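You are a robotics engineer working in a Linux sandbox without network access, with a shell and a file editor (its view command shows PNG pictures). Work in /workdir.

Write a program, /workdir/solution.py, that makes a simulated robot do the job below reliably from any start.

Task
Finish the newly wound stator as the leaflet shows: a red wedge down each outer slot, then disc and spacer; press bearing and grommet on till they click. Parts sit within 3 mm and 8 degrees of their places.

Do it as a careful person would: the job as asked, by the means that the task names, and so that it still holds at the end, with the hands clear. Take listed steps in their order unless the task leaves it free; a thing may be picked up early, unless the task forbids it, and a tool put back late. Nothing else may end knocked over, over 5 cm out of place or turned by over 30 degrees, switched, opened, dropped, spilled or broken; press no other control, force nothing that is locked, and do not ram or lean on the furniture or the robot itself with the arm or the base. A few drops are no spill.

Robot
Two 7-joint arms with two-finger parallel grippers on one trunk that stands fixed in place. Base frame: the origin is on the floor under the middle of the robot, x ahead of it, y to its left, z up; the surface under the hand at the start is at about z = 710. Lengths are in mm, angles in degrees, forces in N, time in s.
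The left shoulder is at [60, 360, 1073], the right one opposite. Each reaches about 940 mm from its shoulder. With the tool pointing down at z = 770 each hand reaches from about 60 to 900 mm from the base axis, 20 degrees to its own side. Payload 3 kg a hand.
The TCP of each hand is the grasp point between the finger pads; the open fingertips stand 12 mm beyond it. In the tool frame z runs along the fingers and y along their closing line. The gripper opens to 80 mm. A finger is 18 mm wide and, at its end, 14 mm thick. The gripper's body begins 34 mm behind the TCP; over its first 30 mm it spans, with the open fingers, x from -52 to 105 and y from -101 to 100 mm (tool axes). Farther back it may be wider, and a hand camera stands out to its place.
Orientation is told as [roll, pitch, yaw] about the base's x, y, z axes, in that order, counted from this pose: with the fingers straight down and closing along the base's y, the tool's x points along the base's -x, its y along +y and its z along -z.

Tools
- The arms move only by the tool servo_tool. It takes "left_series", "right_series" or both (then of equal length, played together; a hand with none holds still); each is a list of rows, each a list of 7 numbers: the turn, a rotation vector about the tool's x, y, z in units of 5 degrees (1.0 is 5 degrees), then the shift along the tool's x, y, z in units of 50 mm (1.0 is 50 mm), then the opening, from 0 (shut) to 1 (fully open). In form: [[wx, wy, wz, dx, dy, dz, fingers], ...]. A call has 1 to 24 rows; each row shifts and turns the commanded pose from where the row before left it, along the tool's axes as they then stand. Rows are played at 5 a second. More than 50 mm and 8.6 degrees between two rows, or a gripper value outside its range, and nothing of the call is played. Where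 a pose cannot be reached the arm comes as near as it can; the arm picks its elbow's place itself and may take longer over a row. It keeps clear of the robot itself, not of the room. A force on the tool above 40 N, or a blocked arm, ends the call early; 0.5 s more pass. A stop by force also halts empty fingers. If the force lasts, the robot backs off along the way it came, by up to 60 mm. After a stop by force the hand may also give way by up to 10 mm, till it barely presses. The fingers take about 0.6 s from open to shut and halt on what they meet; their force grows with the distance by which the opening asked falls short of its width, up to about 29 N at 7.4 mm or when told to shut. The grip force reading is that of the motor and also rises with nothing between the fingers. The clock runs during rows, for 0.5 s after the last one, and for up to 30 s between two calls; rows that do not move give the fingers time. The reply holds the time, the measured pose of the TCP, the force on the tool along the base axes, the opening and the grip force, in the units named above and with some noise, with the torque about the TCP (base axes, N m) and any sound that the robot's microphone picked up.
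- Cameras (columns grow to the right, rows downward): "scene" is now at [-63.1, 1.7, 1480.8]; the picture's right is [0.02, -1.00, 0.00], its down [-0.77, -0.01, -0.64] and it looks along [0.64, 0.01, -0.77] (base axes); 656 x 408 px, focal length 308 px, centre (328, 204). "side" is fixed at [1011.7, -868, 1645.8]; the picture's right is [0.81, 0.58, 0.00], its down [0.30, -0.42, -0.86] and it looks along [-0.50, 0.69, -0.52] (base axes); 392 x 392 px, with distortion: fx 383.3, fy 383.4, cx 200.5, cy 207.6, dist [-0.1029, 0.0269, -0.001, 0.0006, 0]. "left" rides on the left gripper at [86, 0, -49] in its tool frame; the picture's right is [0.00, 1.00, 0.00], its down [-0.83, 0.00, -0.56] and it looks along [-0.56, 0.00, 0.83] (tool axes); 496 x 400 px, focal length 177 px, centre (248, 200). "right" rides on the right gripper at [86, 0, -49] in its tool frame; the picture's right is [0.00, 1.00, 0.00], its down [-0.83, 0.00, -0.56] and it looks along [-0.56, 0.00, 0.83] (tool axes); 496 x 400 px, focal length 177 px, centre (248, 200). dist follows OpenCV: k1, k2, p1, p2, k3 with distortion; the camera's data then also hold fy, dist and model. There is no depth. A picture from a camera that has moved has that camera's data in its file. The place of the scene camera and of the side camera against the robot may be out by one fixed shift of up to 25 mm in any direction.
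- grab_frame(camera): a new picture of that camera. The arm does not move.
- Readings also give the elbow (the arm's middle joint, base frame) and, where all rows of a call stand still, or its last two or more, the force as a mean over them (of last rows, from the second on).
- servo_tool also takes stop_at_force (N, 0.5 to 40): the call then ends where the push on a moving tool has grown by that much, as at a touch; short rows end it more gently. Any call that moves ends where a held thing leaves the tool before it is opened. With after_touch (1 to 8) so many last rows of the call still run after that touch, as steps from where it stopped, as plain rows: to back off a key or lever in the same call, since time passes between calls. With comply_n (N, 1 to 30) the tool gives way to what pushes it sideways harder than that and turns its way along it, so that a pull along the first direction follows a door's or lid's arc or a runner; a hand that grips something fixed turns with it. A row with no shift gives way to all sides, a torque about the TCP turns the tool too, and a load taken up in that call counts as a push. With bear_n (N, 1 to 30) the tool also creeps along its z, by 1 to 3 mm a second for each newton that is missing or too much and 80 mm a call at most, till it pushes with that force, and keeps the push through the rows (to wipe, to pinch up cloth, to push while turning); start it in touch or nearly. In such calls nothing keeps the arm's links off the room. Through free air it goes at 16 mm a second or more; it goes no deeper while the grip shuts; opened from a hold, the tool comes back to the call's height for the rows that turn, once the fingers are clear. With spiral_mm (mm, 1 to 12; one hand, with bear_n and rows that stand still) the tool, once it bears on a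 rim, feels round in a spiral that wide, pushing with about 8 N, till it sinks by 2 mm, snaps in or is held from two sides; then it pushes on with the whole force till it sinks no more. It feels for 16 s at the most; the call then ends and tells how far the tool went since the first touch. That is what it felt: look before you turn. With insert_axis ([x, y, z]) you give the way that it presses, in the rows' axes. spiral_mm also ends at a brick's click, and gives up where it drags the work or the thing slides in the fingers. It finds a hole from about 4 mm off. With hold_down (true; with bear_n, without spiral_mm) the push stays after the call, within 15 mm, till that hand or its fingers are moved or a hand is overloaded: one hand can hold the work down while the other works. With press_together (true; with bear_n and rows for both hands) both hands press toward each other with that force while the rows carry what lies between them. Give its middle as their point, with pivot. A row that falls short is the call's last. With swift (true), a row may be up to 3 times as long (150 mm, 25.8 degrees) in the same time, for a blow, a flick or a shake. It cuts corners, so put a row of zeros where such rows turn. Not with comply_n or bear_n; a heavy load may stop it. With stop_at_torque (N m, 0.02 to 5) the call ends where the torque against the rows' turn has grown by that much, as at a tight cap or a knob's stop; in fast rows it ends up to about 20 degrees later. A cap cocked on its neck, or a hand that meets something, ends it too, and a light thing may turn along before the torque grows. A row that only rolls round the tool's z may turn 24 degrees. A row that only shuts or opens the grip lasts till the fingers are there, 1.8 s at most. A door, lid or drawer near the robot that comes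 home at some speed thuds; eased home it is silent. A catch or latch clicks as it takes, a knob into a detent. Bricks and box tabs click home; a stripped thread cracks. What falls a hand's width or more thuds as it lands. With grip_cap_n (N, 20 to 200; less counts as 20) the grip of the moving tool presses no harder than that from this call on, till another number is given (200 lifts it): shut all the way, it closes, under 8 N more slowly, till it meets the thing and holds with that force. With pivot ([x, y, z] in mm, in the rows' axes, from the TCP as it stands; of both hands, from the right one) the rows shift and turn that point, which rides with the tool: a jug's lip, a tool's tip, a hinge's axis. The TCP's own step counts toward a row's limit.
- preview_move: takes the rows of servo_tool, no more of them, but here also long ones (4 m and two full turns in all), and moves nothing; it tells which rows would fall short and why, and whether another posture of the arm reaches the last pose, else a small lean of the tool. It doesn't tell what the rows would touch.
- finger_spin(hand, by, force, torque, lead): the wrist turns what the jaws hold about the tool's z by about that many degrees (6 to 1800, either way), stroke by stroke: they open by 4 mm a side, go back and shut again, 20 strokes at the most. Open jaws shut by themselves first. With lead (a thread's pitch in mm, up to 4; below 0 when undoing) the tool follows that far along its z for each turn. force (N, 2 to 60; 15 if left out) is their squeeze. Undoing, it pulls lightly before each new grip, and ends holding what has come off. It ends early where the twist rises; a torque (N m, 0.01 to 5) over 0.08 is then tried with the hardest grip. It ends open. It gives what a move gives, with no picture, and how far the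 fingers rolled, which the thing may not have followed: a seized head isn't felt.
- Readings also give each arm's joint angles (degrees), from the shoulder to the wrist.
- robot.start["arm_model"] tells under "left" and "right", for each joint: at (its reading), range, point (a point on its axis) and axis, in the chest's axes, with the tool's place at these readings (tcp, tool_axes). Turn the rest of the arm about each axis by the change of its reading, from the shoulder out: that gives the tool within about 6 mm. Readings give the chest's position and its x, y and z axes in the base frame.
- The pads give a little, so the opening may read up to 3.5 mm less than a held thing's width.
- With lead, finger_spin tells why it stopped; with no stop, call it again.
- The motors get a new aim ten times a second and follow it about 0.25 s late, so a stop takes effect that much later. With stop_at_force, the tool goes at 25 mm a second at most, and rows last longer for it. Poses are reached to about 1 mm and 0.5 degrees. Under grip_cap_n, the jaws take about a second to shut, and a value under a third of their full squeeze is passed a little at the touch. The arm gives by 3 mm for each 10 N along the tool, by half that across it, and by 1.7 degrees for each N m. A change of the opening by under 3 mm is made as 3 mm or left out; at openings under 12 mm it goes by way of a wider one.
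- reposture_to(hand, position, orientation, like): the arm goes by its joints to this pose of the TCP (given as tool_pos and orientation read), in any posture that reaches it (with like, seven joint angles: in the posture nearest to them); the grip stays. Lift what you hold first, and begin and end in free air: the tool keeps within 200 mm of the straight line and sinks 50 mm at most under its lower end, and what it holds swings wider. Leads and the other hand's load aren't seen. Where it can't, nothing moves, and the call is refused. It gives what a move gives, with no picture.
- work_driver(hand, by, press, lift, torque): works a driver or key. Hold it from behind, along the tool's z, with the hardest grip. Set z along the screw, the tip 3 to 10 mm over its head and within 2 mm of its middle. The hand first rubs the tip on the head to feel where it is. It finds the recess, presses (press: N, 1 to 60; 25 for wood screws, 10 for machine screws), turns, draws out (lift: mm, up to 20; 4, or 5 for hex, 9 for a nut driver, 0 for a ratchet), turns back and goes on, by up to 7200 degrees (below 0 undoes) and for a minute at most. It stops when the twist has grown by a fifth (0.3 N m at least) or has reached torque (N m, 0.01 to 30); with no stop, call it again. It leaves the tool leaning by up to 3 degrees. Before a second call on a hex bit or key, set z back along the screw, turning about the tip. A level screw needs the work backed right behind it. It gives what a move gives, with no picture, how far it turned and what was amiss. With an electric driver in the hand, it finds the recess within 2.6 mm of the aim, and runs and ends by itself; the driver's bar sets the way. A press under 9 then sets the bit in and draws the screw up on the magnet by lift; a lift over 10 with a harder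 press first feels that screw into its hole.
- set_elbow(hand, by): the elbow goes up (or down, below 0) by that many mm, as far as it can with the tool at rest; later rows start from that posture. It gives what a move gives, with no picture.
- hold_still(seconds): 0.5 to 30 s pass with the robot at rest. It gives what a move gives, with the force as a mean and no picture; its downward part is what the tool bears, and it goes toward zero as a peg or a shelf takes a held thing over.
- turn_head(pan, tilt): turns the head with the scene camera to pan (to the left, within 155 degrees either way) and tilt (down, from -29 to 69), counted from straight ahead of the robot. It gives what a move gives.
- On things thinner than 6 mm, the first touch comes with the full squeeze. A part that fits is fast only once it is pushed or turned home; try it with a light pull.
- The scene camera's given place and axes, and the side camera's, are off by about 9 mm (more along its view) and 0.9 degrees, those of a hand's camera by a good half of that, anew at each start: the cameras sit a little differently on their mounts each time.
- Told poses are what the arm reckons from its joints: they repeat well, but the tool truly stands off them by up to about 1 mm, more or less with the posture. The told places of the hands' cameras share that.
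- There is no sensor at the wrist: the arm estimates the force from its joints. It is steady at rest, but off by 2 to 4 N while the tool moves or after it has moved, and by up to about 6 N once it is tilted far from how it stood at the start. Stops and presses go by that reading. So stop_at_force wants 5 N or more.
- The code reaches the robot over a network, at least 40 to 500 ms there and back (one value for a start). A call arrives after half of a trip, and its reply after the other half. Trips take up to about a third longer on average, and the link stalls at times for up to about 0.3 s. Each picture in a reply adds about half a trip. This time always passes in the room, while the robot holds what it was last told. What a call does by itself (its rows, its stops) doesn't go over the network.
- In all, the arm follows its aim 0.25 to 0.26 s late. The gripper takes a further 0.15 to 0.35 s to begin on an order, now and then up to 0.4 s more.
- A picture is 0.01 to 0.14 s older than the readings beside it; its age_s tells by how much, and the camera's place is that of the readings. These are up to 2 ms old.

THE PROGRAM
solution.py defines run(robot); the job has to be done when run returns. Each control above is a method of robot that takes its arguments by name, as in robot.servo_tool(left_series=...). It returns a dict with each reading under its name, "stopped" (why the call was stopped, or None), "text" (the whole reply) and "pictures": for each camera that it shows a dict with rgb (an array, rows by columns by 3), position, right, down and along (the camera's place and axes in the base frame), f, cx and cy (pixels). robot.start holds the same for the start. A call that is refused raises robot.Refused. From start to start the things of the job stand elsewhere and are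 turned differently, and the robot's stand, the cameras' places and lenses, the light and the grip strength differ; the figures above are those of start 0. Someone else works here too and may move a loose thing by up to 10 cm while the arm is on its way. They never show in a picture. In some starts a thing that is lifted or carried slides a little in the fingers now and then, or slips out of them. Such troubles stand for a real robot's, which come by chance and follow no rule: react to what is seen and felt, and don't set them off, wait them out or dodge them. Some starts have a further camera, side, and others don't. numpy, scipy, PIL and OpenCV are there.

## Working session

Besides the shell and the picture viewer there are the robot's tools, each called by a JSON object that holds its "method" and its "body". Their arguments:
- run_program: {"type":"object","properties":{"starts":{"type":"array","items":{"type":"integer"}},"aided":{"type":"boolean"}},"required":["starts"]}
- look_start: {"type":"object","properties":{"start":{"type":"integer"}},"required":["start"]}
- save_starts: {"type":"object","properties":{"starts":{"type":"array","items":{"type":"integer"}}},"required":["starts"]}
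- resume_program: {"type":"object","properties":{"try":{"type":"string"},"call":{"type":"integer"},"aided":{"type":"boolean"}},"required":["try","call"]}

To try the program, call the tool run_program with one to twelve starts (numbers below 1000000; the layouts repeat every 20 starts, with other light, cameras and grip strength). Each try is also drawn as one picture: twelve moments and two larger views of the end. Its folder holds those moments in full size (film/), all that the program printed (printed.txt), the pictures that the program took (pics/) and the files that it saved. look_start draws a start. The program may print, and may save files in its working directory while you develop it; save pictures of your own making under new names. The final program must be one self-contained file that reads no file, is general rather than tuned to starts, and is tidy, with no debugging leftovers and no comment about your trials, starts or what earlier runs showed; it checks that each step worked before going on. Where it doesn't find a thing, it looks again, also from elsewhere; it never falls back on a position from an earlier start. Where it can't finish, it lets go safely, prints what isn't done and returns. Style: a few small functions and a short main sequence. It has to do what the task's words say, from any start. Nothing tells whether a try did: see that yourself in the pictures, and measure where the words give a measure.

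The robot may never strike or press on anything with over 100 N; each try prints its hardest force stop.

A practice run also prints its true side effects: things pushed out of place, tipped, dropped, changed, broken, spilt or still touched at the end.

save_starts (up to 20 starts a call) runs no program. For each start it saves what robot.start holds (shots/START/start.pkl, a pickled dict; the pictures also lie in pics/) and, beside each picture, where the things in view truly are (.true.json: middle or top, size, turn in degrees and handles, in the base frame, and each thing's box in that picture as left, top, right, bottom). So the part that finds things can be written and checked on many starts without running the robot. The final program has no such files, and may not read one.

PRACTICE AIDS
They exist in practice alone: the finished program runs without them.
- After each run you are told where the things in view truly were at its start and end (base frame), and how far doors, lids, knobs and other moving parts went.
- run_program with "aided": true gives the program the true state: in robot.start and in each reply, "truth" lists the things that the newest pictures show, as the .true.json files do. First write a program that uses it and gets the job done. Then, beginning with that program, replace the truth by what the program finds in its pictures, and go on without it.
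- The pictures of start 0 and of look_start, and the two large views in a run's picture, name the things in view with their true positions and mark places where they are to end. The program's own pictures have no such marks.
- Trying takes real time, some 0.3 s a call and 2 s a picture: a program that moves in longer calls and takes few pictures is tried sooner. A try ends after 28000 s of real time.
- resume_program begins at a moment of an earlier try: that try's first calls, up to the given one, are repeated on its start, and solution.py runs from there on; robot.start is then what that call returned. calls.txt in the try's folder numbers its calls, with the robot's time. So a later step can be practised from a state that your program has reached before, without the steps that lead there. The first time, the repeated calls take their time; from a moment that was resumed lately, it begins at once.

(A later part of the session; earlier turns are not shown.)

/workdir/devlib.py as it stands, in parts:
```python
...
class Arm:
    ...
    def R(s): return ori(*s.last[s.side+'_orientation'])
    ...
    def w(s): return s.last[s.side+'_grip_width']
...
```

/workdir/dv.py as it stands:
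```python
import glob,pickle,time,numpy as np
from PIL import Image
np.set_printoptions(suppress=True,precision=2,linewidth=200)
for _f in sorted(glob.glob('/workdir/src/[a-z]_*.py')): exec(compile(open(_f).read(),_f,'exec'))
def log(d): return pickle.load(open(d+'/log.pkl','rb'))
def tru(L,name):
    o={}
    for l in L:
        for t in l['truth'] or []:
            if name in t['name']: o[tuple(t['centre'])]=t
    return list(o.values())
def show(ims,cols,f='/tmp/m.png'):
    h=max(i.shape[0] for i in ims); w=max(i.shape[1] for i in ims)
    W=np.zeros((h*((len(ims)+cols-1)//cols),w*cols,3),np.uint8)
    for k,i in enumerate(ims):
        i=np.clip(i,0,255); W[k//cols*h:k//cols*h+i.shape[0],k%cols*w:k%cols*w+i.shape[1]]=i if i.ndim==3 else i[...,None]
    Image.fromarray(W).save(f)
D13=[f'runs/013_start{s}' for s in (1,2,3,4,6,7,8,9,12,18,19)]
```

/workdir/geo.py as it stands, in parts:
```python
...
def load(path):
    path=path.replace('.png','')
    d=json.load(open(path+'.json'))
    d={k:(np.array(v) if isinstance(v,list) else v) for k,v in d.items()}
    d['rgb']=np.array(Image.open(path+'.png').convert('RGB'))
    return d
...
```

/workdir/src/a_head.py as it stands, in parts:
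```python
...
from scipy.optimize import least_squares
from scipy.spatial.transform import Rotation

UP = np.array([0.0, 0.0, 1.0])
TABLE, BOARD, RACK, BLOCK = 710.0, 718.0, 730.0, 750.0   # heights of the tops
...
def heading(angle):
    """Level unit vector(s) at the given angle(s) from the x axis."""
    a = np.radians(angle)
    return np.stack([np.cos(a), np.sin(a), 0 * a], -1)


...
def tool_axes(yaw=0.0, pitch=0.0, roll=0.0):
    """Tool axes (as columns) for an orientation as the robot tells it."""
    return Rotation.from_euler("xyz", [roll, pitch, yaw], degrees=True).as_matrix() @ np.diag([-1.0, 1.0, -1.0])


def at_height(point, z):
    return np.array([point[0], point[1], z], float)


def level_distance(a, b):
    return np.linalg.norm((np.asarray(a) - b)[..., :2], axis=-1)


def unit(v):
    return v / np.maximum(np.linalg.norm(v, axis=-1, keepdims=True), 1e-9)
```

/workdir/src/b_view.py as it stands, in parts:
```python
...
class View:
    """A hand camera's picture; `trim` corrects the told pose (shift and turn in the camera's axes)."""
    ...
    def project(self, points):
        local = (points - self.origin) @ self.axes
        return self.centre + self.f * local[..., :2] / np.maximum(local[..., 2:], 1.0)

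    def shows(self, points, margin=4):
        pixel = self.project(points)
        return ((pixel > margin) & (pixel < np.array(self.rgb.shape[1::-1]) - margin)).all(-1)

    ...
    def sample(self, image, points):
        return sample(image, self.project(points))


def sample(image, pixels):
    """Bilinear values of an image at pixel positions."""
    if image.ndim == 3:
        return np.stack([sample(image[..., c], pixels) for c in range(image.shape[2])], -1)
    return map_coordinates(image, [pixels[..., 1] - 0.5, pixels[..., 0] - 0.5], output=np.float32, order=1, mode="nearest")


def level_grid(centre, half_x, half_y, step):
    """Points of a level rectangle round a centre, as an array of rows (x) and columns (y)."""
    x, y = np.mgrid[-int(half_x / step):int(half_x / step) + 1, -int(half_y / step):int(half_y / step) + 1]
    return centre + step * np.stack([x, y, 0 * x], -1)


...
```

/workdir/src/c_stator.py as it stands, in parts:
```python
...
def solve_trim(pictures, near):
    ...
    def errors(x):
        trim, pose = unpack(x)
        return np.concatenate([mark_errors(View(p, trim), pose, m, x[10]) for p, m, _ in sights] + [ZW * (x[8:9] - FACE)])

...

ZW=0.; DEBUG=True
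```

View /tmp/m.png

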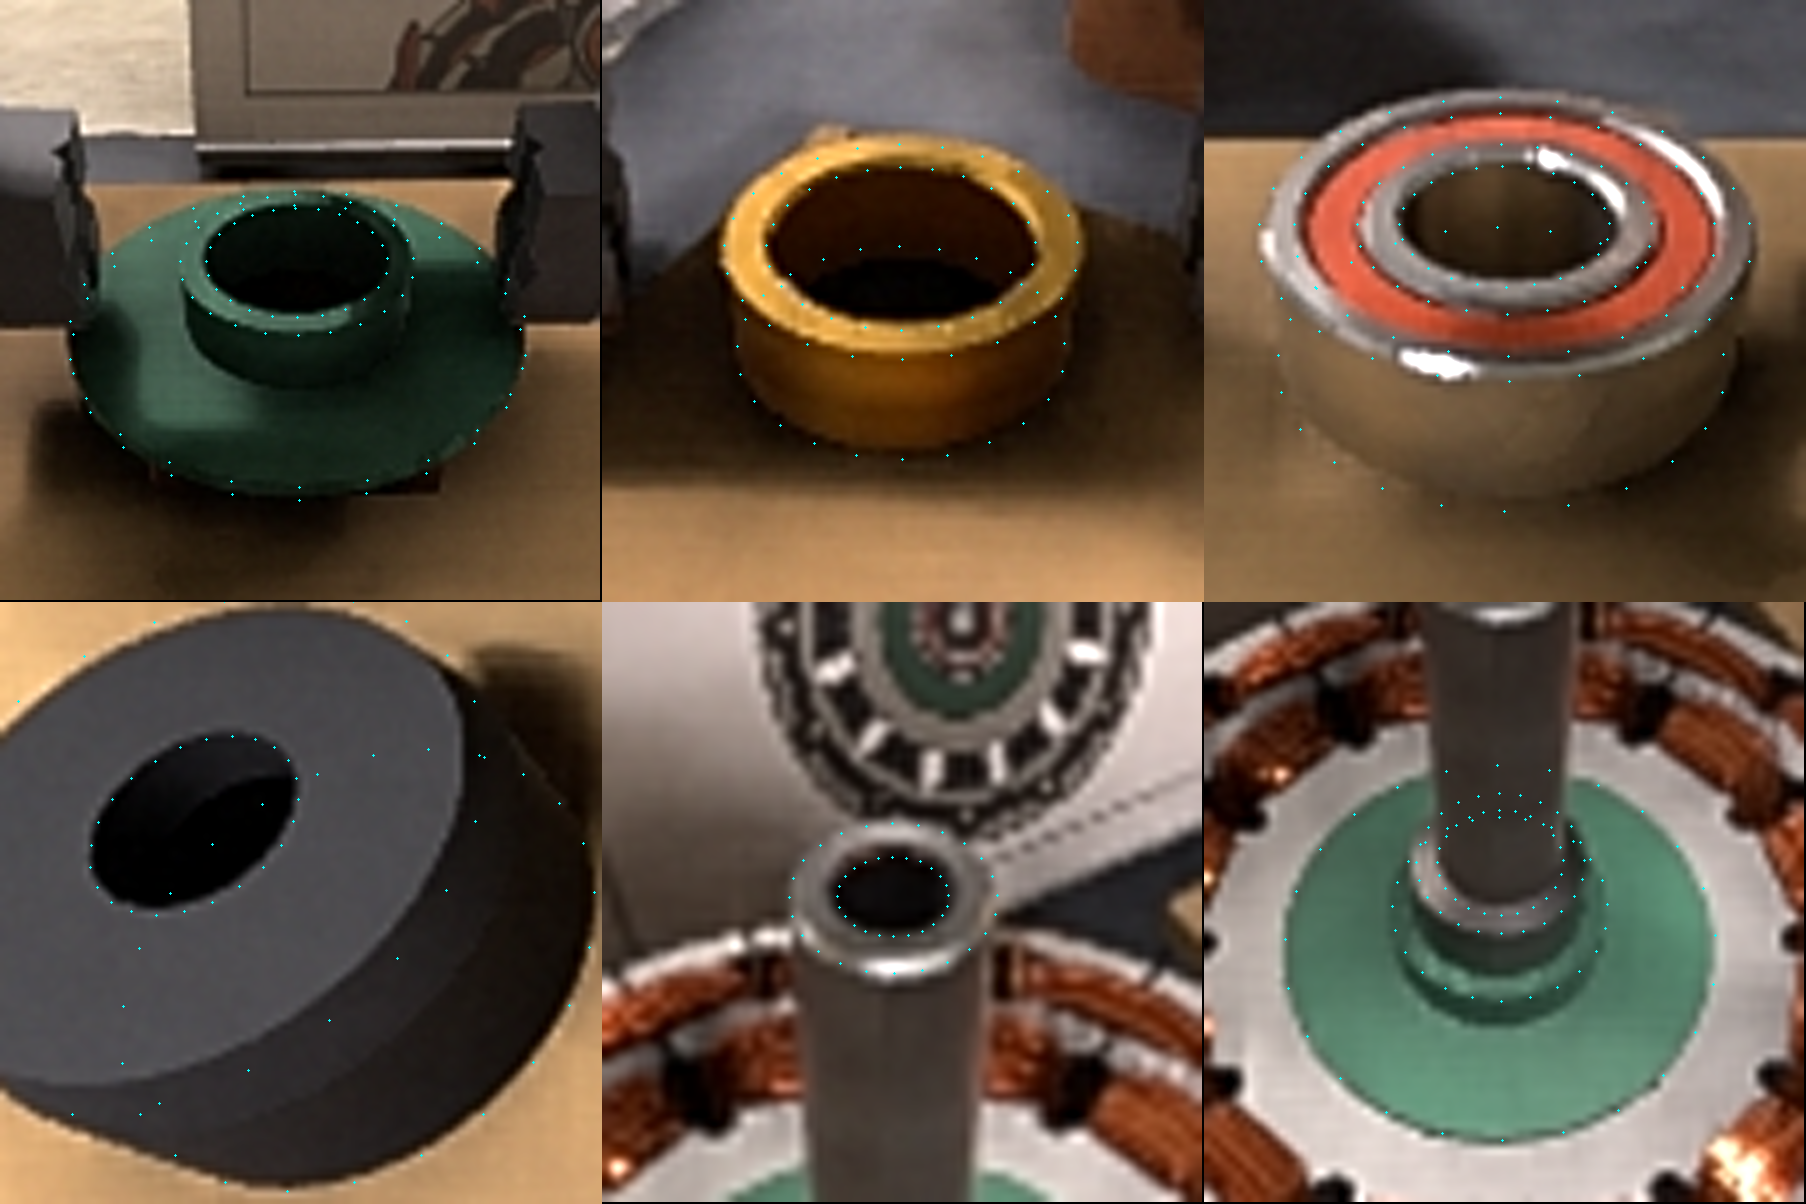

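```bash
cd /workdir && cat > src/d_parts.py <<'EOF'

# ---------------------------------------------------------------- seeing the round parts

def greenness(rgb):
    r, g, b = np.moveaxis(rgb, -1, 0)
    return (g - np.maximum(r, b)) / (g + 15)


def yellowness(rgb):
    r, g, b = np.moveaxis(rgb, -1, 0)
    return (1.5 * g - 0.5 * r - b) / (r + 15)


def redness(rgb):
    """About 0.6 on a wedge, 0.3 on the bearing's seal, and 0 or less on wood and copper."""
    r, g, b = np.moveaxis(rgb, -1, 0)
    return (r - g - 2 * np.abs(g - b)) / (r + 15)


def orangeness(rgb):
    r, g, b = np.moveaxis(rgb, -1, 0)
    return (r - g - 0.7 * np.abs(g - b)) / (r + 15)


def blackness(rgb):
    return -0.5 * np.log(rgb.max(-1) + 8)


# circles: (radius, height over the middle, sides of the part from which it shows whole)
# band: radius and height of a circle that runs through the part's own colour
Part = namedtuple("Part", "name radius height grip circles colour band")
DISC = Part("disc", 28.0, 10.0, 27.0, [(13.5, 5, 1), (10.7, 5, 1), (28, -4, 0), (10.7, -5, -1)], greenness, (21, -3))
SPACER = Part("spacer", 14.5, 10.0, 29.0, [(14.4, 5, 1), (10.7, 5, 1), (14.4, -5, -1), (10.7, -5, -1)], yellowness, (12.6, 5))
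BEARING = Part("bearing", 17.5, 11.0, 35.0, [(r, s * 5.4, s) for r in (17.2, 14.8, 10.9, 7.9) for s in (1, -1)], orangeness, (12.8, 5))
GROMMET = Part("grommet", 11.5, 15.0, 23.0, [(10, 7.5, 1), (4, 7.5, 1), (11.5, -7.5, -1), (7.9, -7.5, -1)], blackness, (5, 0))

Place = namedtuple("Place", "centre axis score")


def cross_axes(axis):
    """Two unit vectors square to an axis and to each other."""
    first = unit(np.cross(axis, [0.31, 0.95, 0.0]) + 1e-6)
    return first, np.cross(axis, first)


def edge_tensor(view):
    """Products of the colour gradients at each pixel, on a logarithmic brightness scale."""
    if not hasattr(view, "tensor"):
        smooth = np.log(cv2.GaussianBlur(view.rgb.astype(np.float32), (0, 0), 0.7) + 12)
        du, dv = (cv2.Scharr(smooth, -1, *order) / 32 for order in ((1, 0), (0, 1)))
        view.tensor = np.stack([(du * du).mean(2), (du * dv).mean(2), (dv * dv).mean(2)], -1)
    return view.tensor


def edge_score(view, part, centres, axes):
    """How well a picture's edges follow the part's outline, for many poses at once."""
    centres, axes = centres[:, None], axes[:, None]
    first, second = cross_axes(axes)
    angle = np.linspace(0, 2 * np.pi, 32, endpoint=False)[:, None]
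    out, tangent = np.cos(angle) * first + np.sin(angle) * second, np.cos(angle) * second - np.sin(angle) * first
    points, tangents, weights = [], [], []
    for radius, height, side in part.circles:
        circle = centres + radius * out + height * axes
        sight = view.origin - circle
        whole = side * np.sum(sight * axes, -1) >= 0
        near_half = (np.sum(sight * out, -1) > 0) & (radius > 0.85 * part.radius)
        points.append(circle), tangents.append(tangent), weights.append(whole | near_half)
    flank = unit(np.cross(axes, view.origin - centres))
    steps = np.linspace(-0.4, 0.4, 4)[:, None] * part.height
    for side in (-1, 1):
        points.append(centres + side * flank * part.grip / 2 + steps * axes), tangents.append(axes + 0 * steps)
        weights.append(0 * points[-1][..., 0] + np.linalg.norm(np.cross(axes, unit(view.origin - centres)), axis=-1))
    points, tangents, weights = (np.concatenate(c, 1) for c in (points, tangents, weights))
    pixel = view.project(points)
    u, v = np.moveaxis(unit(view.project(points + 0.1 * tangents) - pixel), -1, 0)
    uu, uv, vv = np.moveaxis(sample(edge_tensor(view), pixel), -1, 0)
    across, along = uu * v * v - 2 * uv * u * v + vv * u * u, uu * u * u + 2 * uv * u * v + vv * v * v
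    merit = (np.abs(across) + 1e-5) ** 0.25 - (np.abs(along) + 1e-5) ** 0.25
    return np.sum(merit * weights * view.shows(points), 1) / weights.sum(1)


def fit_part(views, part, centre, axis, spread, lean, count=240, rounds=14):
    """The best pose near a guess, by a shrinking random search; spread is in mm per axis, lean in degrees."""
    random = np.random.default_rng(0)
    tilts = np.array(cross_axes(axis))
    mean, cover = np.zeros(5), np.diag(np.r_[np.ones(3) * spread, np.radians([lean, lean])] ** 2)
    for _ in range(rounds):
        x = np.vstack([mean, random.multivariate_normal(mean, cover, count)])
        centres, axes = centre + x[:, :3], unit(axis + x[:, 3:] @ tilts)
        score = np.mean([edge_score(view, part, centres, axes) for view in views], 0)
        best = x[np.argsort(-score)[:count // 10]]
        cover = 0.2 * cover + 0.8 * (best - mean).T @ (best - mean) / len(best)
        mean = best.mean(0)
    return Place(centre + mean[:3], unit(axis + mean[3:] @ tilts), score.max())

EOF
cat > t5.py <<'EOF'
from dv import *
C=pickle.load(open('/tmp/cal.pkl','rb'))
for name,side,part in (('black grommet','right',GROMMET),('orange sealed bearing','right',BEARING),('brass spacer','left',SPACER),('green insulating disc','left',DISC)):
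    print(name)
    for d in D13:
        L=log(d); t=tru(L,name)[0]; c=np.array(t['centre']); S=np.array(tru(L,'wound stator')[0]['centre'])
        V=[View(l['pic'],C[d,side][0]) for l in L if l['tag']==name]; off=C[d,side][1][:3]-[*S[:2],768]
        t0=time.time(); o=[]
        for ax in ((1,-1) if part is GROMMET else (1,)):
            p=fit_part(V,part,c+[2,-2,1],ax*UP,3,15)
            o.append('%s tilt %3.0f sc %.3f'%(np.round(p.centre-c-off,1),np.degrees(np.arccos(p.axis[2])),p.score))
        print('  ',d[14:],t['tilt'],*o,round(time.time()-t0,1))
EOF
python t5.py
```

```text
black grommet
   1 22 [ 1.3  0.6 -0.5] tilt  20 sc 0.192 [ 0.8  0.4 -0.3] tilt 153 sc 0.148 0.6
   2 0 [ 1.1 -0.8  0.4] tilt   2 sc 0.384 [ 0.7 -0.7 -1.7] tilt 173 sc 0.238 0.6
   3 23 [ 0.1 -0.6  0.3] tilt  25 sc 0.287 [ 1.2 -1.7 -2.1] tilt 148 sc 0.178 0.5
   4 0 [1.2 0.1 0. ] tilt   4 sc 0.291 [ 1.6  0.2 -2.9] tilt 177 sc 0.201 0.5
   6 180 [-0.3 -0.2  2.8] tilt   7 sc 0.190 [ 0.2  0.4 -0.2] tilt 179 sc 0.298 0.6
   7 180 [-0.1  0.9  1.8] tilt  12 sc 0.179 [-1.1  0.1  0.6] tilt 179 sc 0.274 0.6
   8 0 [0.1 0.2 0.8] tilt   2 sc 0.276 [-1.2 -0.4 -0.4] tilt 174 sc 0.159 0.6
   9 0 [ 1.5  1.  -0.3] tilt   2 sc 0.334 [ 0.9  1.  -1.9] tilt 173 sc 0.239 0.6
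   12 30 [ 0.3  0.2 -0.1] tilt  31 sc 0.283 [ 0.5 -1.6 -1.6] tilt 147 sc 0.148 0.6
   18 24 [ 1.   0.6 -0.9] tilt  24 sc 0.266 [ 1.8  0.6 -5.3] tilt 153 sc 0.202 0.6
   19 0 [0.  0.2 0.5] tilt   3 sc 0.333 [ 0.  -0.  -1.8] tilt 174 sc 0.200 0.6
orange sealed bearing
   1 19 [ 1.3  1.1 -2.6] tilt  20 sc 0.198 0.5
   2 0 [0.4 0.2 0.3] tilt   2 sc 0.271 0.5
   3 17 [ 0.1  0.  -0.1] tilt  16 sc 0.327 0.5
   4 0 [ 0.2 -0.1  0.1] tilt   1 sc 0.206 0.5
   6 0 [ 0.1 -0.5  0.6] tilt   1 sc 0.237 0.5
   7 0 [-1.5  0.3  0.9] tilt   1 sc 0.254 0.5
   8 0 [ 0.5  0.6 -1.7] tilt   1 sc 0.186 0.5
   9 0 [ 0.5  0.3 -1. ] tilt   2 sc 0.200 0.5
   12 0 [-0.1 -0.4  0.8] tilt   0 sc 0.241 0.5
   18 0 [0.2 0.1 0.1] tilt   1 sc 0.252 0.5
   19 27 [-0.4  0.8  0.7] tilt  29 sc 0.148 0.5
brass spacer
   1 0 [ 1.7 -0.3 -1.2] tilt   2 sc 0.306 0.3
   2 0 [ 0.   0.1 -0.2] tilt   2 sc 0.283 0.3
   3 0 [ 0.2 -0.5 -0.7] tilt   2 sc 0.252 0.3
   4 0 [ 1.5 -0.2 -1.7] tilt   1 sc 0.354 0.3
   6 0 [ 0.2  0.1 -0.6] tilt   3 sc 0.310 0.3
   7 0 [-0.1  0.1  0.3] tilt   1 sc 0.320 0.3
   8 0 [ 0.1  0.1 -0. ] tilt   1 sc 0.316 0.3
   9 0 [ 1.  -0.7 -0.7] tilt   2 sc 0.226 0.3
   12 0 [ 0.4  0.3 -0.2] tilt   1 sc 0.340 0.3
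   18 0 [ 0.4  0.5 -0.5] tilt   1 sc 0.345 0.3
   19 0 [-0.2 -0.3  0.3] tilt   1 sc 0.337 0.3
green insulating disc
   1 0 [ 0.6  0.1 -0.9] tilt   1 sc 0.277 0.3
   2 0 [ 0.4 -0.1 -1. ] tilt   2 sc 0.258 0.3
   3 0 [ 0.5 -0.  -0.4] tilt   2 sc 0.231 0.3
   4 0 [ 1.1  0.1 -0.6] tilt   0 sc 0.346 0.3
   6 0 [ 0.5 -0.  -0.8] tilt   1 sc 0.296 0.3
   7 0 [ 0.5 -0.  -0.9] tilt   2 sc 0.270 0.3
   8 0 [ 1.  -0.  -1.1] tilt   1 sc 0.232 0.3
   9 0 [ 1.7  0.1 -1.2] tilt   0 sc 0.272 0.3
   12 0 [ 1.1  0.  -0.9] tilt   1 sc 0.311 0.3
   18 0 [ 1.2  0.4 -1.3] tilt   2 sc 0.299 0.3
   19 0 [-0.4 -0.8 -0.9] tilt   2 sc 0.293 0.3
```

```bash
cd /workdir && cat > src/e_find.py <<'EOF'

def band_colour(view, part, place):
    """The part's colour measure on the circle where it should show its own colour."""
    first, second = cross_axes(place.axis)
    angle = np.linspace(0, 2 * np.pi, 24, endpoint=False)[:, None]
    radius, height = part.band
    points = place.centre + height * place.axis + radius * (np.cos(angle) * first + np.sin(angle) * second)
    return view.sample(view.rgb, points)


def colour_spots(view, part, centre, half, allowed, count):
    """The places round a centre where a picture shows most of a part's colour against the surroundings."""
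    grid = level_grid(at_height(centre, BOARD + part.height / 2 + part.band[1]), half, half, 1.5)
    colour = part.colour(view.sample(view.rgb, grid))
    r = np.linalg.norm(level_grid(np.zeros(3), part.radius + 10, part.radius + 10, 1.5), axis=-1)
    band, around = np.abs(r - part.band[0]) < (5 if part is GROMMET else 2), np.abs(r - part.radius - 6) < 3
    contrast = cv2.filter2D(colour, -1, band / band.sum() - around / around.sum())
    contrast *= view.shows(grid) & allowed(grid)
    tops = np.argwhere((contrast >= cv2.dilate(contrast, np.ones((13, 13)))) & (contrast > 0.01))
    tops = sorted(map(tuple, tops), key=lambda i: -contrast[i])[:count]
    return [(grid[i] - part.band[1] * UP, contrast[i]) for i in tops]
EOF
cat > t6.py <<'EOF'
from dv import *
C=pickle.load(open('/tmp/cal.pkl','rb'))
def mk(l,trim):
    v=View(l['pic'],trim); s=l['cam']; R=tool_axes(*l['last'][s+'_orientation'][::-1]); v.lim=v.project(np.array(l['last'][s+'_tool_pos'])+R@[11,0,13])[1]; return v
for name,side,part in (('black grommet','right',GROMMET),('orange sealed bearing','right',BEARING),('brass spacer','left',SPACER),('green insulating disc','left',DISC)):
    print(name)
    for d in D13:
        L=log(d); t=tru(L,name)[0]; c=np.array(t['centre']); S=C[d,side][1][:3]; sg=1 if side=='left' else -1
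        V=[mk(l,C[d,side][0]) for l in L if l['tag']=='board' and l['cam']==side]; o=[]
        for v in V:
            def allowed(g):
                r=g-S; return (np.abs(r[...,:2]).max(-1)>78)&~((r[...,0]>85)&(r[...,1]>-165)&(r[...,1]<270))&(v.project(g)[...,1]<v.lim-8)&(r[...,1]*sg>0)
            sp=colour_spots(v,part,S+[0,sg*200,0],190,allowed,8)
            k=[i for i,(p,_) in enumerate(sp) if level_distance(p,c)<12]
            o.append((k[0],round(float(sp[k[0]][1]),2),round(float(max([s for i,(p,s) in enumerate(sp) if level_distance(p,c)>25]+[0])),2)) if k else None)
        p=fit_part(V,part,c+[2,-2,1],(-1 if t['tilt']>90 else 1)*UP,3,15); col=np.median(band_colour(V[1],part,p),0)
        print('  ',d[14:],t['tilt'],o,round(p.score,2),col,round(float(part.colour(col)),2))
EOF
python t6.py
```

```text
black grommet
   1 22 [(2, 0.34, 0.38), (0, 0.42, 0.4)] 0.17 [33.47 32.43 32.94] -1.86
   2 0 [(0, 0.57, 0.48), (0, 0.56, 0.39)] 0.34 [39.09 39.5  38.24] -1.93
   3 23 [(0, 0.47, 0.29), (0, 0.49, 0.38)] 0.31 [65.43 69.22 74.13] -2.2
   4 0 [(0, 0.41, 0.38), (0, 0.51, 0.39)] 0.27 [57.14 58.54 60.3 ] -2.11
   6 180 [(0, 0.41, 0.39), (0, 0.41, 0.41)] 0.28 [26.79 24.45 24.11] -1.77
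   7 180 [(0, 0.33, 0.32), (0, 0.42, 0.36)] 0.24 [13.62 12.88 12.92] -1.54
   8 0 [None, None] 0.17 [14.15 13.43 13.09] -1.55
   9 0 [(0, 0.54, 0.34), (0, 0.53, 0.4)] 0.31 [32.7  31.43 30.59] -1.85
   12 30 [(1, 0.39, 0.42), (0, 0.52, 0.39)] 0.31 [44.54 43.46 42.4 ] -1.98
   18 24 [(0, 0.49, 0.33), (0, 0.58, 0.36)] 0.31 [40.5  41.4  44.81] -1.98
   19 0 [(2, 0.35, 0.38), (0, 0.47, 0.38)] 0.3 [46.55 44.11 43.39] -2.0
orange sealed bearing
   1 19 [(6, 0.23, 0.43), (0, 0.29, 0.14)] 0.15 [151.08  84.29  75.06] 0.36
   2 0 [(1, 0.33, 0.44), (0, 0.19, 0.14)] 0.25 [164.72 120.18 110.67] 0.21
   3 17 [(1, 0.42, 0.66), (0, 0.38, 0.18)] 0.33 [203.69 107.62  80.89] 0.35
   4 0 [(2, 0.36, 0.46), (0, 0.26, 0.15)] 0.23 [167.13  98.85  85.93] 0.33
   6 0 [(1, 0.32, 0.41), (0, 0.21, 0.13)] 0.24 [171.01  96.04  80.69] 0.35
   7 0 [(1, 0.35, 0.54), (0, 0.35, 0.14)] 0.14 [174.67  80.72  56.29] 0.41
   8 0 [(1, 0.33, 0.48), (0, 0.33, 0.13)] 0.18 [157.57  71.94  49.01] 0.4
   9 0 [(0, 0.36, 0.34), (0, 0.36, 0.13)] 0.17 [124.87  56.4   36.25] 0.39
   12 0 [(1, 0.34, 0.44), (0, 0.27, 0.14)] 0.26 [173.89  88.51  64.73] 0.36
   18 0 [(1, 0.38, 0.46), (0, 0.33, 0.16)] 0.18 [116.94  67.83  59.01] 0.33
   19 27 [(5, 0.17, 0.37), (0, 0.17, 0.13)] 0.12 [109.93  56.75  47.73] 0.38
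brass spacer
   1 0 [(1, 0.13, 0.15), (0, 0.13, 0.12)] 0.24 [83.29 61.46 26.09] 0.25
   2 0 [(0, 0.15, 0.15), (1, 0.11, 0.13)] 0.25 [105.43  79.49  33.87] 0.27
   3 0 [(1, 0.12, 0.13), (0, 0.15, 0.11)] 0.21 [101.31  75.14  32.63] 0.25
   4 0 [(0, 0.2, 0.15), (0, 0.2, 0.14)] 0.28 [81.76 60.65 24.15] 0.27
   6 0 [(0, 0.16, 0.15), (0, 0.14, 0.13)] 0.25 [92.87 71.24 30.98] 0.27
   7 0 [(1, 0.13, 0.13), (1, 0.1, 0.11)] 0.27 [91.68 63.1  24.45] 0.23
   8 0 [(0, 0.14, 0.14), (0, 0.13, 0.12)] 0.25 [139.03 103.15  50.6 ] 0.22
   9 0 [(0, 0.14, 0.13), (0, 0.15, 0.12)] 0.23 [81.52 56.91 17.87] 0.28
   12 0 [(1, 0.14, 0.16), (0, 0.14, 0.13)] 0.26 [82.19 59.75 20.26] 0.29
   18 0 [(0, 0.19, 0.14), (0, 0.18, 0.12)] 0.24 [81.8  62.81 28.55] 0.26
   19 0 [(0, 0.15, 0.12), (0, 0.12, 0.11)] 0.27 [90.58 67.31 31.47] 0.23
green insulating disc
   1 0 [(0, 0.41, 0.15), (0, 0.42, 0.23)] 0.25 [63.4  96.48 74.76] 0.19
   2 0 [(0, 0.41, 0.15), (0, 0.42, 0.23)] 0.22 [ 74.67 115.53  89.34] 0.2
   3 0 [(0, 0.35, 0.12), (0, 0.35, 0.2)] 0.21 [ 74.11 116.74  97.73] 0.14
   4 0 [(0, 0.39, 0.14), (0, 0.4, 0.23)] 0.32 [ 76.78 118.95  94.53] 0.18
   6 0 [(0, 0.33, 0.14), (0, 0.34, 0.2)] 0.26 [ 72.12 116.86  94.47] 0.17
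   7 0 [(0, 0.5, 0.16), (0, 0.5, 0.24)] 0.23 [61.98 89.25 68.  ] 0.2
   8 0 [(0, 0.48, 0.16), (0, 0.48, 0.24)] 0.2 [66.81 98.43 74.08] 0.21
   9 0 [(0, 0.48, 0.17), (0, 0.48, 0.26)] 0.22 [53.04 81.03 61.09] 0.21
   12 0 [(0, 0.33, 0.13), (0, 0.34, 0.2)] 0.28 [ 65.93 112.    88.51] 0.18
   18 0 [(0, 0.34, 0.14), (0, 0.34, 0.2)] 0.26 [53.72 84.99 70.1 ] 0.15
   19 0 [(0, 0.38, 0.14), (0, 0.39, 0.21)] 0.24 [61.   93.41 77.12] 0.15
```

```bash
cd /workdir && cat > t4.py <<'EOF'
from dv import *
ims=[]
L=log('runs/010_start0'); TR={'left':np.array([.76,-1.75,-7.42,.6,.52,.43])}
for i,y in ((7,70),(6,70),(6,102),(1,230),(1,166)):
    v=View(L[i]['pic'],TR['left']); c=np.array([513,y+.7,746])
    k=.06; u,w=np.meshgrid(np.arange(-9,9,k),np.arange(12,-16,-k)); s=np.sign(v.origin[1]-y)
    P=c+[0,s,0]+u[...,None]*[1,0,0]+w[...,None]*UP
    im=v.sample(v.rgb,P)*1.6; im=np.ascontiguousarray(im)
    for x in (-4,-2,0,2,4):
        for z in (6,3,0,-3): cv2.circle(im,(int((x+9)/k),int((12-z)/k)),2,(0,255,255),-1)
    ims.append(im)
show(ims,5)
EOF
python t4.py
```

```text
(no output)
```

View /tmp/m.png

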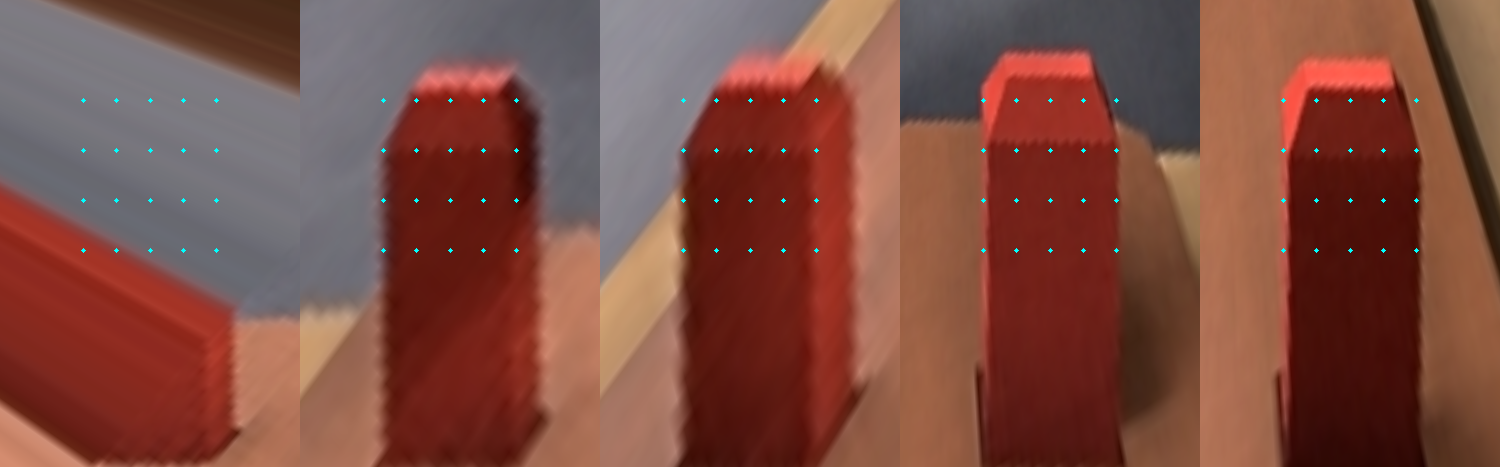

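```bash
cd /workdir && sed -i 's/^ZW=0.; DEBUG=True$//; s/ + \[ZW \* (x\[8:9\] - FACE)\]/ + [2 * (x[8:9] - FACE)]/; /if DEBUG: print/d' src/c_stator.py && sed -i 's/^from scipy.spatial.transform import Rotation/from scipy.spatial import ConvexHull\nfrom scipy.spatial.transform import Rotation\nfrom scipy.special import expit/' src/a_head.py && cat > src/f_wedge.py <<'EOF'

# ---------------------------------------------------------------- seeing wedges

def wedge_corners(centre, axes, low=-17.0, high=17.0):
    """Corners of a wedge between two stations of its length; the axes are width, thickness, length."""
    stations = [low, *(s for s in (-14, 14) if low < s < high), high]
    taper = np.interp(stations, [-17, -14, 14, 17], [0.63, 1, 1, 0.63])
    local = [(4 * t * a, t * b, s) for s, t in zip(stations, taper) for a in (-1, 1) for b in (-1, 1)]
    return centre + np.array(local) @ axes.T


def standing(yaw):
    """Axes of an upright wedge whose width lies along the given heading."""
    return np.stack([heading(yaw), heading(yaw + 90), UP], 1)


def outline_distance(view, corners, pixels):
    """Signed pixel distance from the outline of a convex body."""
    lines = ConvexHull(view.project(corners)).equations
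    return (pixels @ lines[:, :2].T + lines[:, 2]).max(1)


def fit_red(views, shape, slack, border=4):
    """Fit a red convex body, shape(x) -> corners, with x within about its slack. Gives x and the match (0 to 1)."""
    x, count = np.zeros(len(slack)), len(slack)
    for _ in range(2):
        patches = []
        for view in views:
            pixel = view.project(shape(x))
            low = np.clip(pixel.min(0) - border, 0, np.array(view.rgb.shape[1::-1]) - 3).astype(int)
            high = np.clip(pixel.max(0) + border + 1, low + 3, view.rgb.shape[1::-1]).astype(int)
            rows, cols = np.mgrid[low[1]:high[1], low[0]:high[0]].reshape(2, -1)
            pixels = np.stack([cols, rows], 1) + 0.5
            near = outline_distance(view, shape(x), pixels) < border
            if near.sum() < 12:
                return x, 0.0
            patches.append((view, pixels[near], np.maximum(redness(view.rgb[rows[near], cols[near]].astype(float)), 0)))
        seen = np.concatenate([red for _, _, red in patches])

        def drawn(x):
            return np.concatenate([expit(-outline_distance(v, shape(x), p) / 0.45) for v, p, _ in patches])

        fit = least_squares(lambda p: np.r_[p[count] * drawn(p[:count]) - seen, 0.1 * p[:count] / slack], np.r_[x, 0.5])
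        x = fit.x[:count]
    match = np.corrcoef(drawn(x), seen + 1e-6 * np.arange(len(seen)) / len(seen))[0, 1]
    return x, match * min(1.0, fit.x[count] / 0.2)


def fit_racked(views, guess, yaw):
    """Middle of a wedge that stands in a rack near the guess, or None."""
    x, match = fit_red(views, lambda x: wedge_corners(guess + np.r_[x, 0], standing(yaw), low=-5), [4, 4])
    DEV.append(('rack',round(match,2))) #DEV
    return guess + np.r_[x, 0] if match > 0.7 else None


def spot_racked(views, near, allowed):
    """Middles of the wedges that stand in a rack round a point."""
    grid = level_grid(at_height(near, BOARD + 17), 150, 180, 1.0)
    votes = [np.mean([view.sample(np.maximum(redness(view.rgb.astype(np.float32)), 0), grid + h * UP)
                      for h in (-2, 2, 6, 10, 14)], 0) * view.shows(grid) for view in views]
    votes = cv2.GaussianBlur(np.min(votes, 0), (0, 0), 1) * allowed(grid)
    tops = np.argwhere((votes >= cv2.dilate(votes, np.ones((25, 25)))) & (votes > 0.08))
    found = [fit_racked(views, grid[i], 0.0) for i in sorted(map(tuple, tops), key=lambda i: -votes[i])[:12]]
    return [p for p in found if p is not None]
EOF
sed -i 's/^UP = np.array/DEV = [] #DEV\nUP = np.array/' src/a_head.py
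cat > t7.py <<'EOF'
from dv import *
C=pickle.load(open('/tmp/cal.pkl','rb'))
for d in D13:
  L=log(d); T=np.array([t['centre'] for t in tru(L,'red wedge')])
  for side in ('right','left'):
    S=C[d,side][1][:3]; sg=1 if side=='left' else -1; off=S-[*tru(L,'wound stator')[0]['centre'][:2],768]
    V=[View(l['pic'],C[d,side][0]) for l in L if l['tag']=='board' and l['cam']==side]; DEV.clear(); t0=time.time()
    W=spot_racked(V,S+[-30,sg*200,0],lambda g:(np.abs(g-S)[...,:2].max(-1)>78)&((g-S)[...,0]<85)&((g-S)[...,1]*sg>0))
    E=np.array([w-off-T[np.argmin(level_distance(T,w))] for w in W])[:,:2]; m=sorted(x[1] for x in DEV)
    V2=[View(l['pic'],C[d,side][0]) for l in L if l['tag']=='wedge' and l['cam']==side]; o=[]
    for v in V2:
        w=min(W,key=lambda w:abs(w[1]-v.origin[1])); w2=fit_racked([v],w,0); o.append(None if w2 is None else (w2-off-T[np.argmin(level_distance(T,w))])[:2])
    print(d[14:],side[0],len(W),E.mean(0),E.std(0),np.array(m)[-8:],*o,round(time.time()-t0,1))
EOF
python t7.py
```

```text
1 r 6 [-0.5  -0.07] [0.31 0.45] [0.46 0.56 0.9  0.9  0.92 0.93 0.95 0.96] [-1.12  0.01] [0.31 0.53] 0.3
1 l 6 [0.21 1.88] [0.58 0.36] [0.91 0.94 0.94 0.96 0.96 0.96] [ 0.22 -0.58] [0.41 0.  ] 0.2
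2 r 6 [0.34 0.17] [0.31 0.41] [0.28 0.89 0.93 0.93 0.94 0.95 0.95] [0.17 0.2 ] [0.96 0.45] 0.2
2 l 6 [-0.08  0.28] [0.17 0.21] [0.94 0.95 0.95 0.95 0.96 0.96] [-0.14  0.23] [-0.11  0.1 ] 0.2
3 r 6 [-0.4   0.65] [0.45 0.33] [0.25 0.38 0.94 0.95 0.95 0.97 0.97 0.97] [-0.29 -0.13] [-0.2  -0.41] 0.3
3 l 6 [0.19 1.  ] [0.96 0.39] [0.92 0.93 0.93 0.94 0.95 0.95] [-0.55  0.49] [0.26 0.35] 0.2
4 r 6 [-0.13  0.65] [0.4  0.83] [0.24 0.38 0.85 0.87 0.91 0.94 0.95 0.96] [0.73 0.13] [-0.22 -0.58] 0.4
4 l 6 [0.58 0.12] [0.04 0.21] [0.95 0.97 0.97 0.98 0.98 0.98] [0.39 0.2 ] [ 1.23 -0.02] 0.2
6 r 6 [0.09 0.54] [0.77 0.51] [0.26 0.34 0.9  0.9  0.9  0.93 0.94 0.94] [-0.32 -0.19] [-0.79 -0.33] 0.4
6 l 6 [-0.02  0.38] [0.41 0.22] [0.95 0.95 0.96 0.96 0.96 0.97] [-0.07  0.04] [-0.28 -0.12] 0.2
7 r 6 [-0.3   0.06] [0.72 0.49] [0.43 0.48 0.9  0.92 0.92 0.94 0.95 0.96] [-0.46 -0.08] [-0.3   0.03] 0.3
7 l 6 [-0.05 -0.06] [0.17 0.45] [0.94 0.95 0.95 0.96 0.96 0.97] [0.44 0.1 ] [-0.49 -0.08] 0.2
8 r 6 [0.13 0.3 ] [0.29 0.17] [0.29 0.34 0.94 0.95 0.95 0.96 0.96 0.96] [-0.92 -0.12] [-0.36 -0.29] 0.5
8 l 6 [ 0.03 -0.26] [0.2  0.36] [0.94 0.94 0.95 0.95 0.96 0.96] [-0.28  0.43] [0.2  0.34] 0.2
9 r 6 [-0.41 -0.88] [0.19 0.26] [0.31 0.31 0.94 0.95 0.95 0.96 0.96 0.99] [ 0.13 -0.17] [1.72 0.21] 0.3
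9 l 6 [-0.05 -0.58] [1.01 0.36] [0.88 0.89 0.9  0.9  0.91 0.95] None [ 1.84 -0.07] 0.2
12 r 6 [ 0.   -0.15] [0.13 0.48] [0.18 0.21 0.9  0.91 0.95 0.96 0.96 0.97] [ 0.66 -0.24] [ 0.41 -0.19] 0.4
12 l 6 [ 0.27 -0.15] [0.31 0.23] [0.93 0.94 0.94 0.95 0.95 0.95] [-0.08  0.27] [0.54 0.07] 0.2
18 r 6 [-0.15  0.06] [0.3  0.59] [0.29 0.33 0.93 0.94 0.95 0.96 0.97 0.97] [1.13 0.45] [0.75 0.45] 0.4
18 l 6 [-0.12  0.55] [0.47 0.19] [0.96 0.96 0.96 0.96 0.97 0.97] [0.6 0.2] [0.31 0.63] 0.2
19 r 6 [-0.13  0.27] [0.36 0.68] [0.35 0.42 0.92 0.93 0.93 0.95 0.95 0.95] [-0.65  0.34] [-0.2 -0.5] 0.3
19 l 6 [-0.17 -0.48] [0.43 0.22] [0.96 0.96 0.97 0.97 0.97 0.97] [-2.23 -0.29] [-0.86 -0.47] 0.2
```

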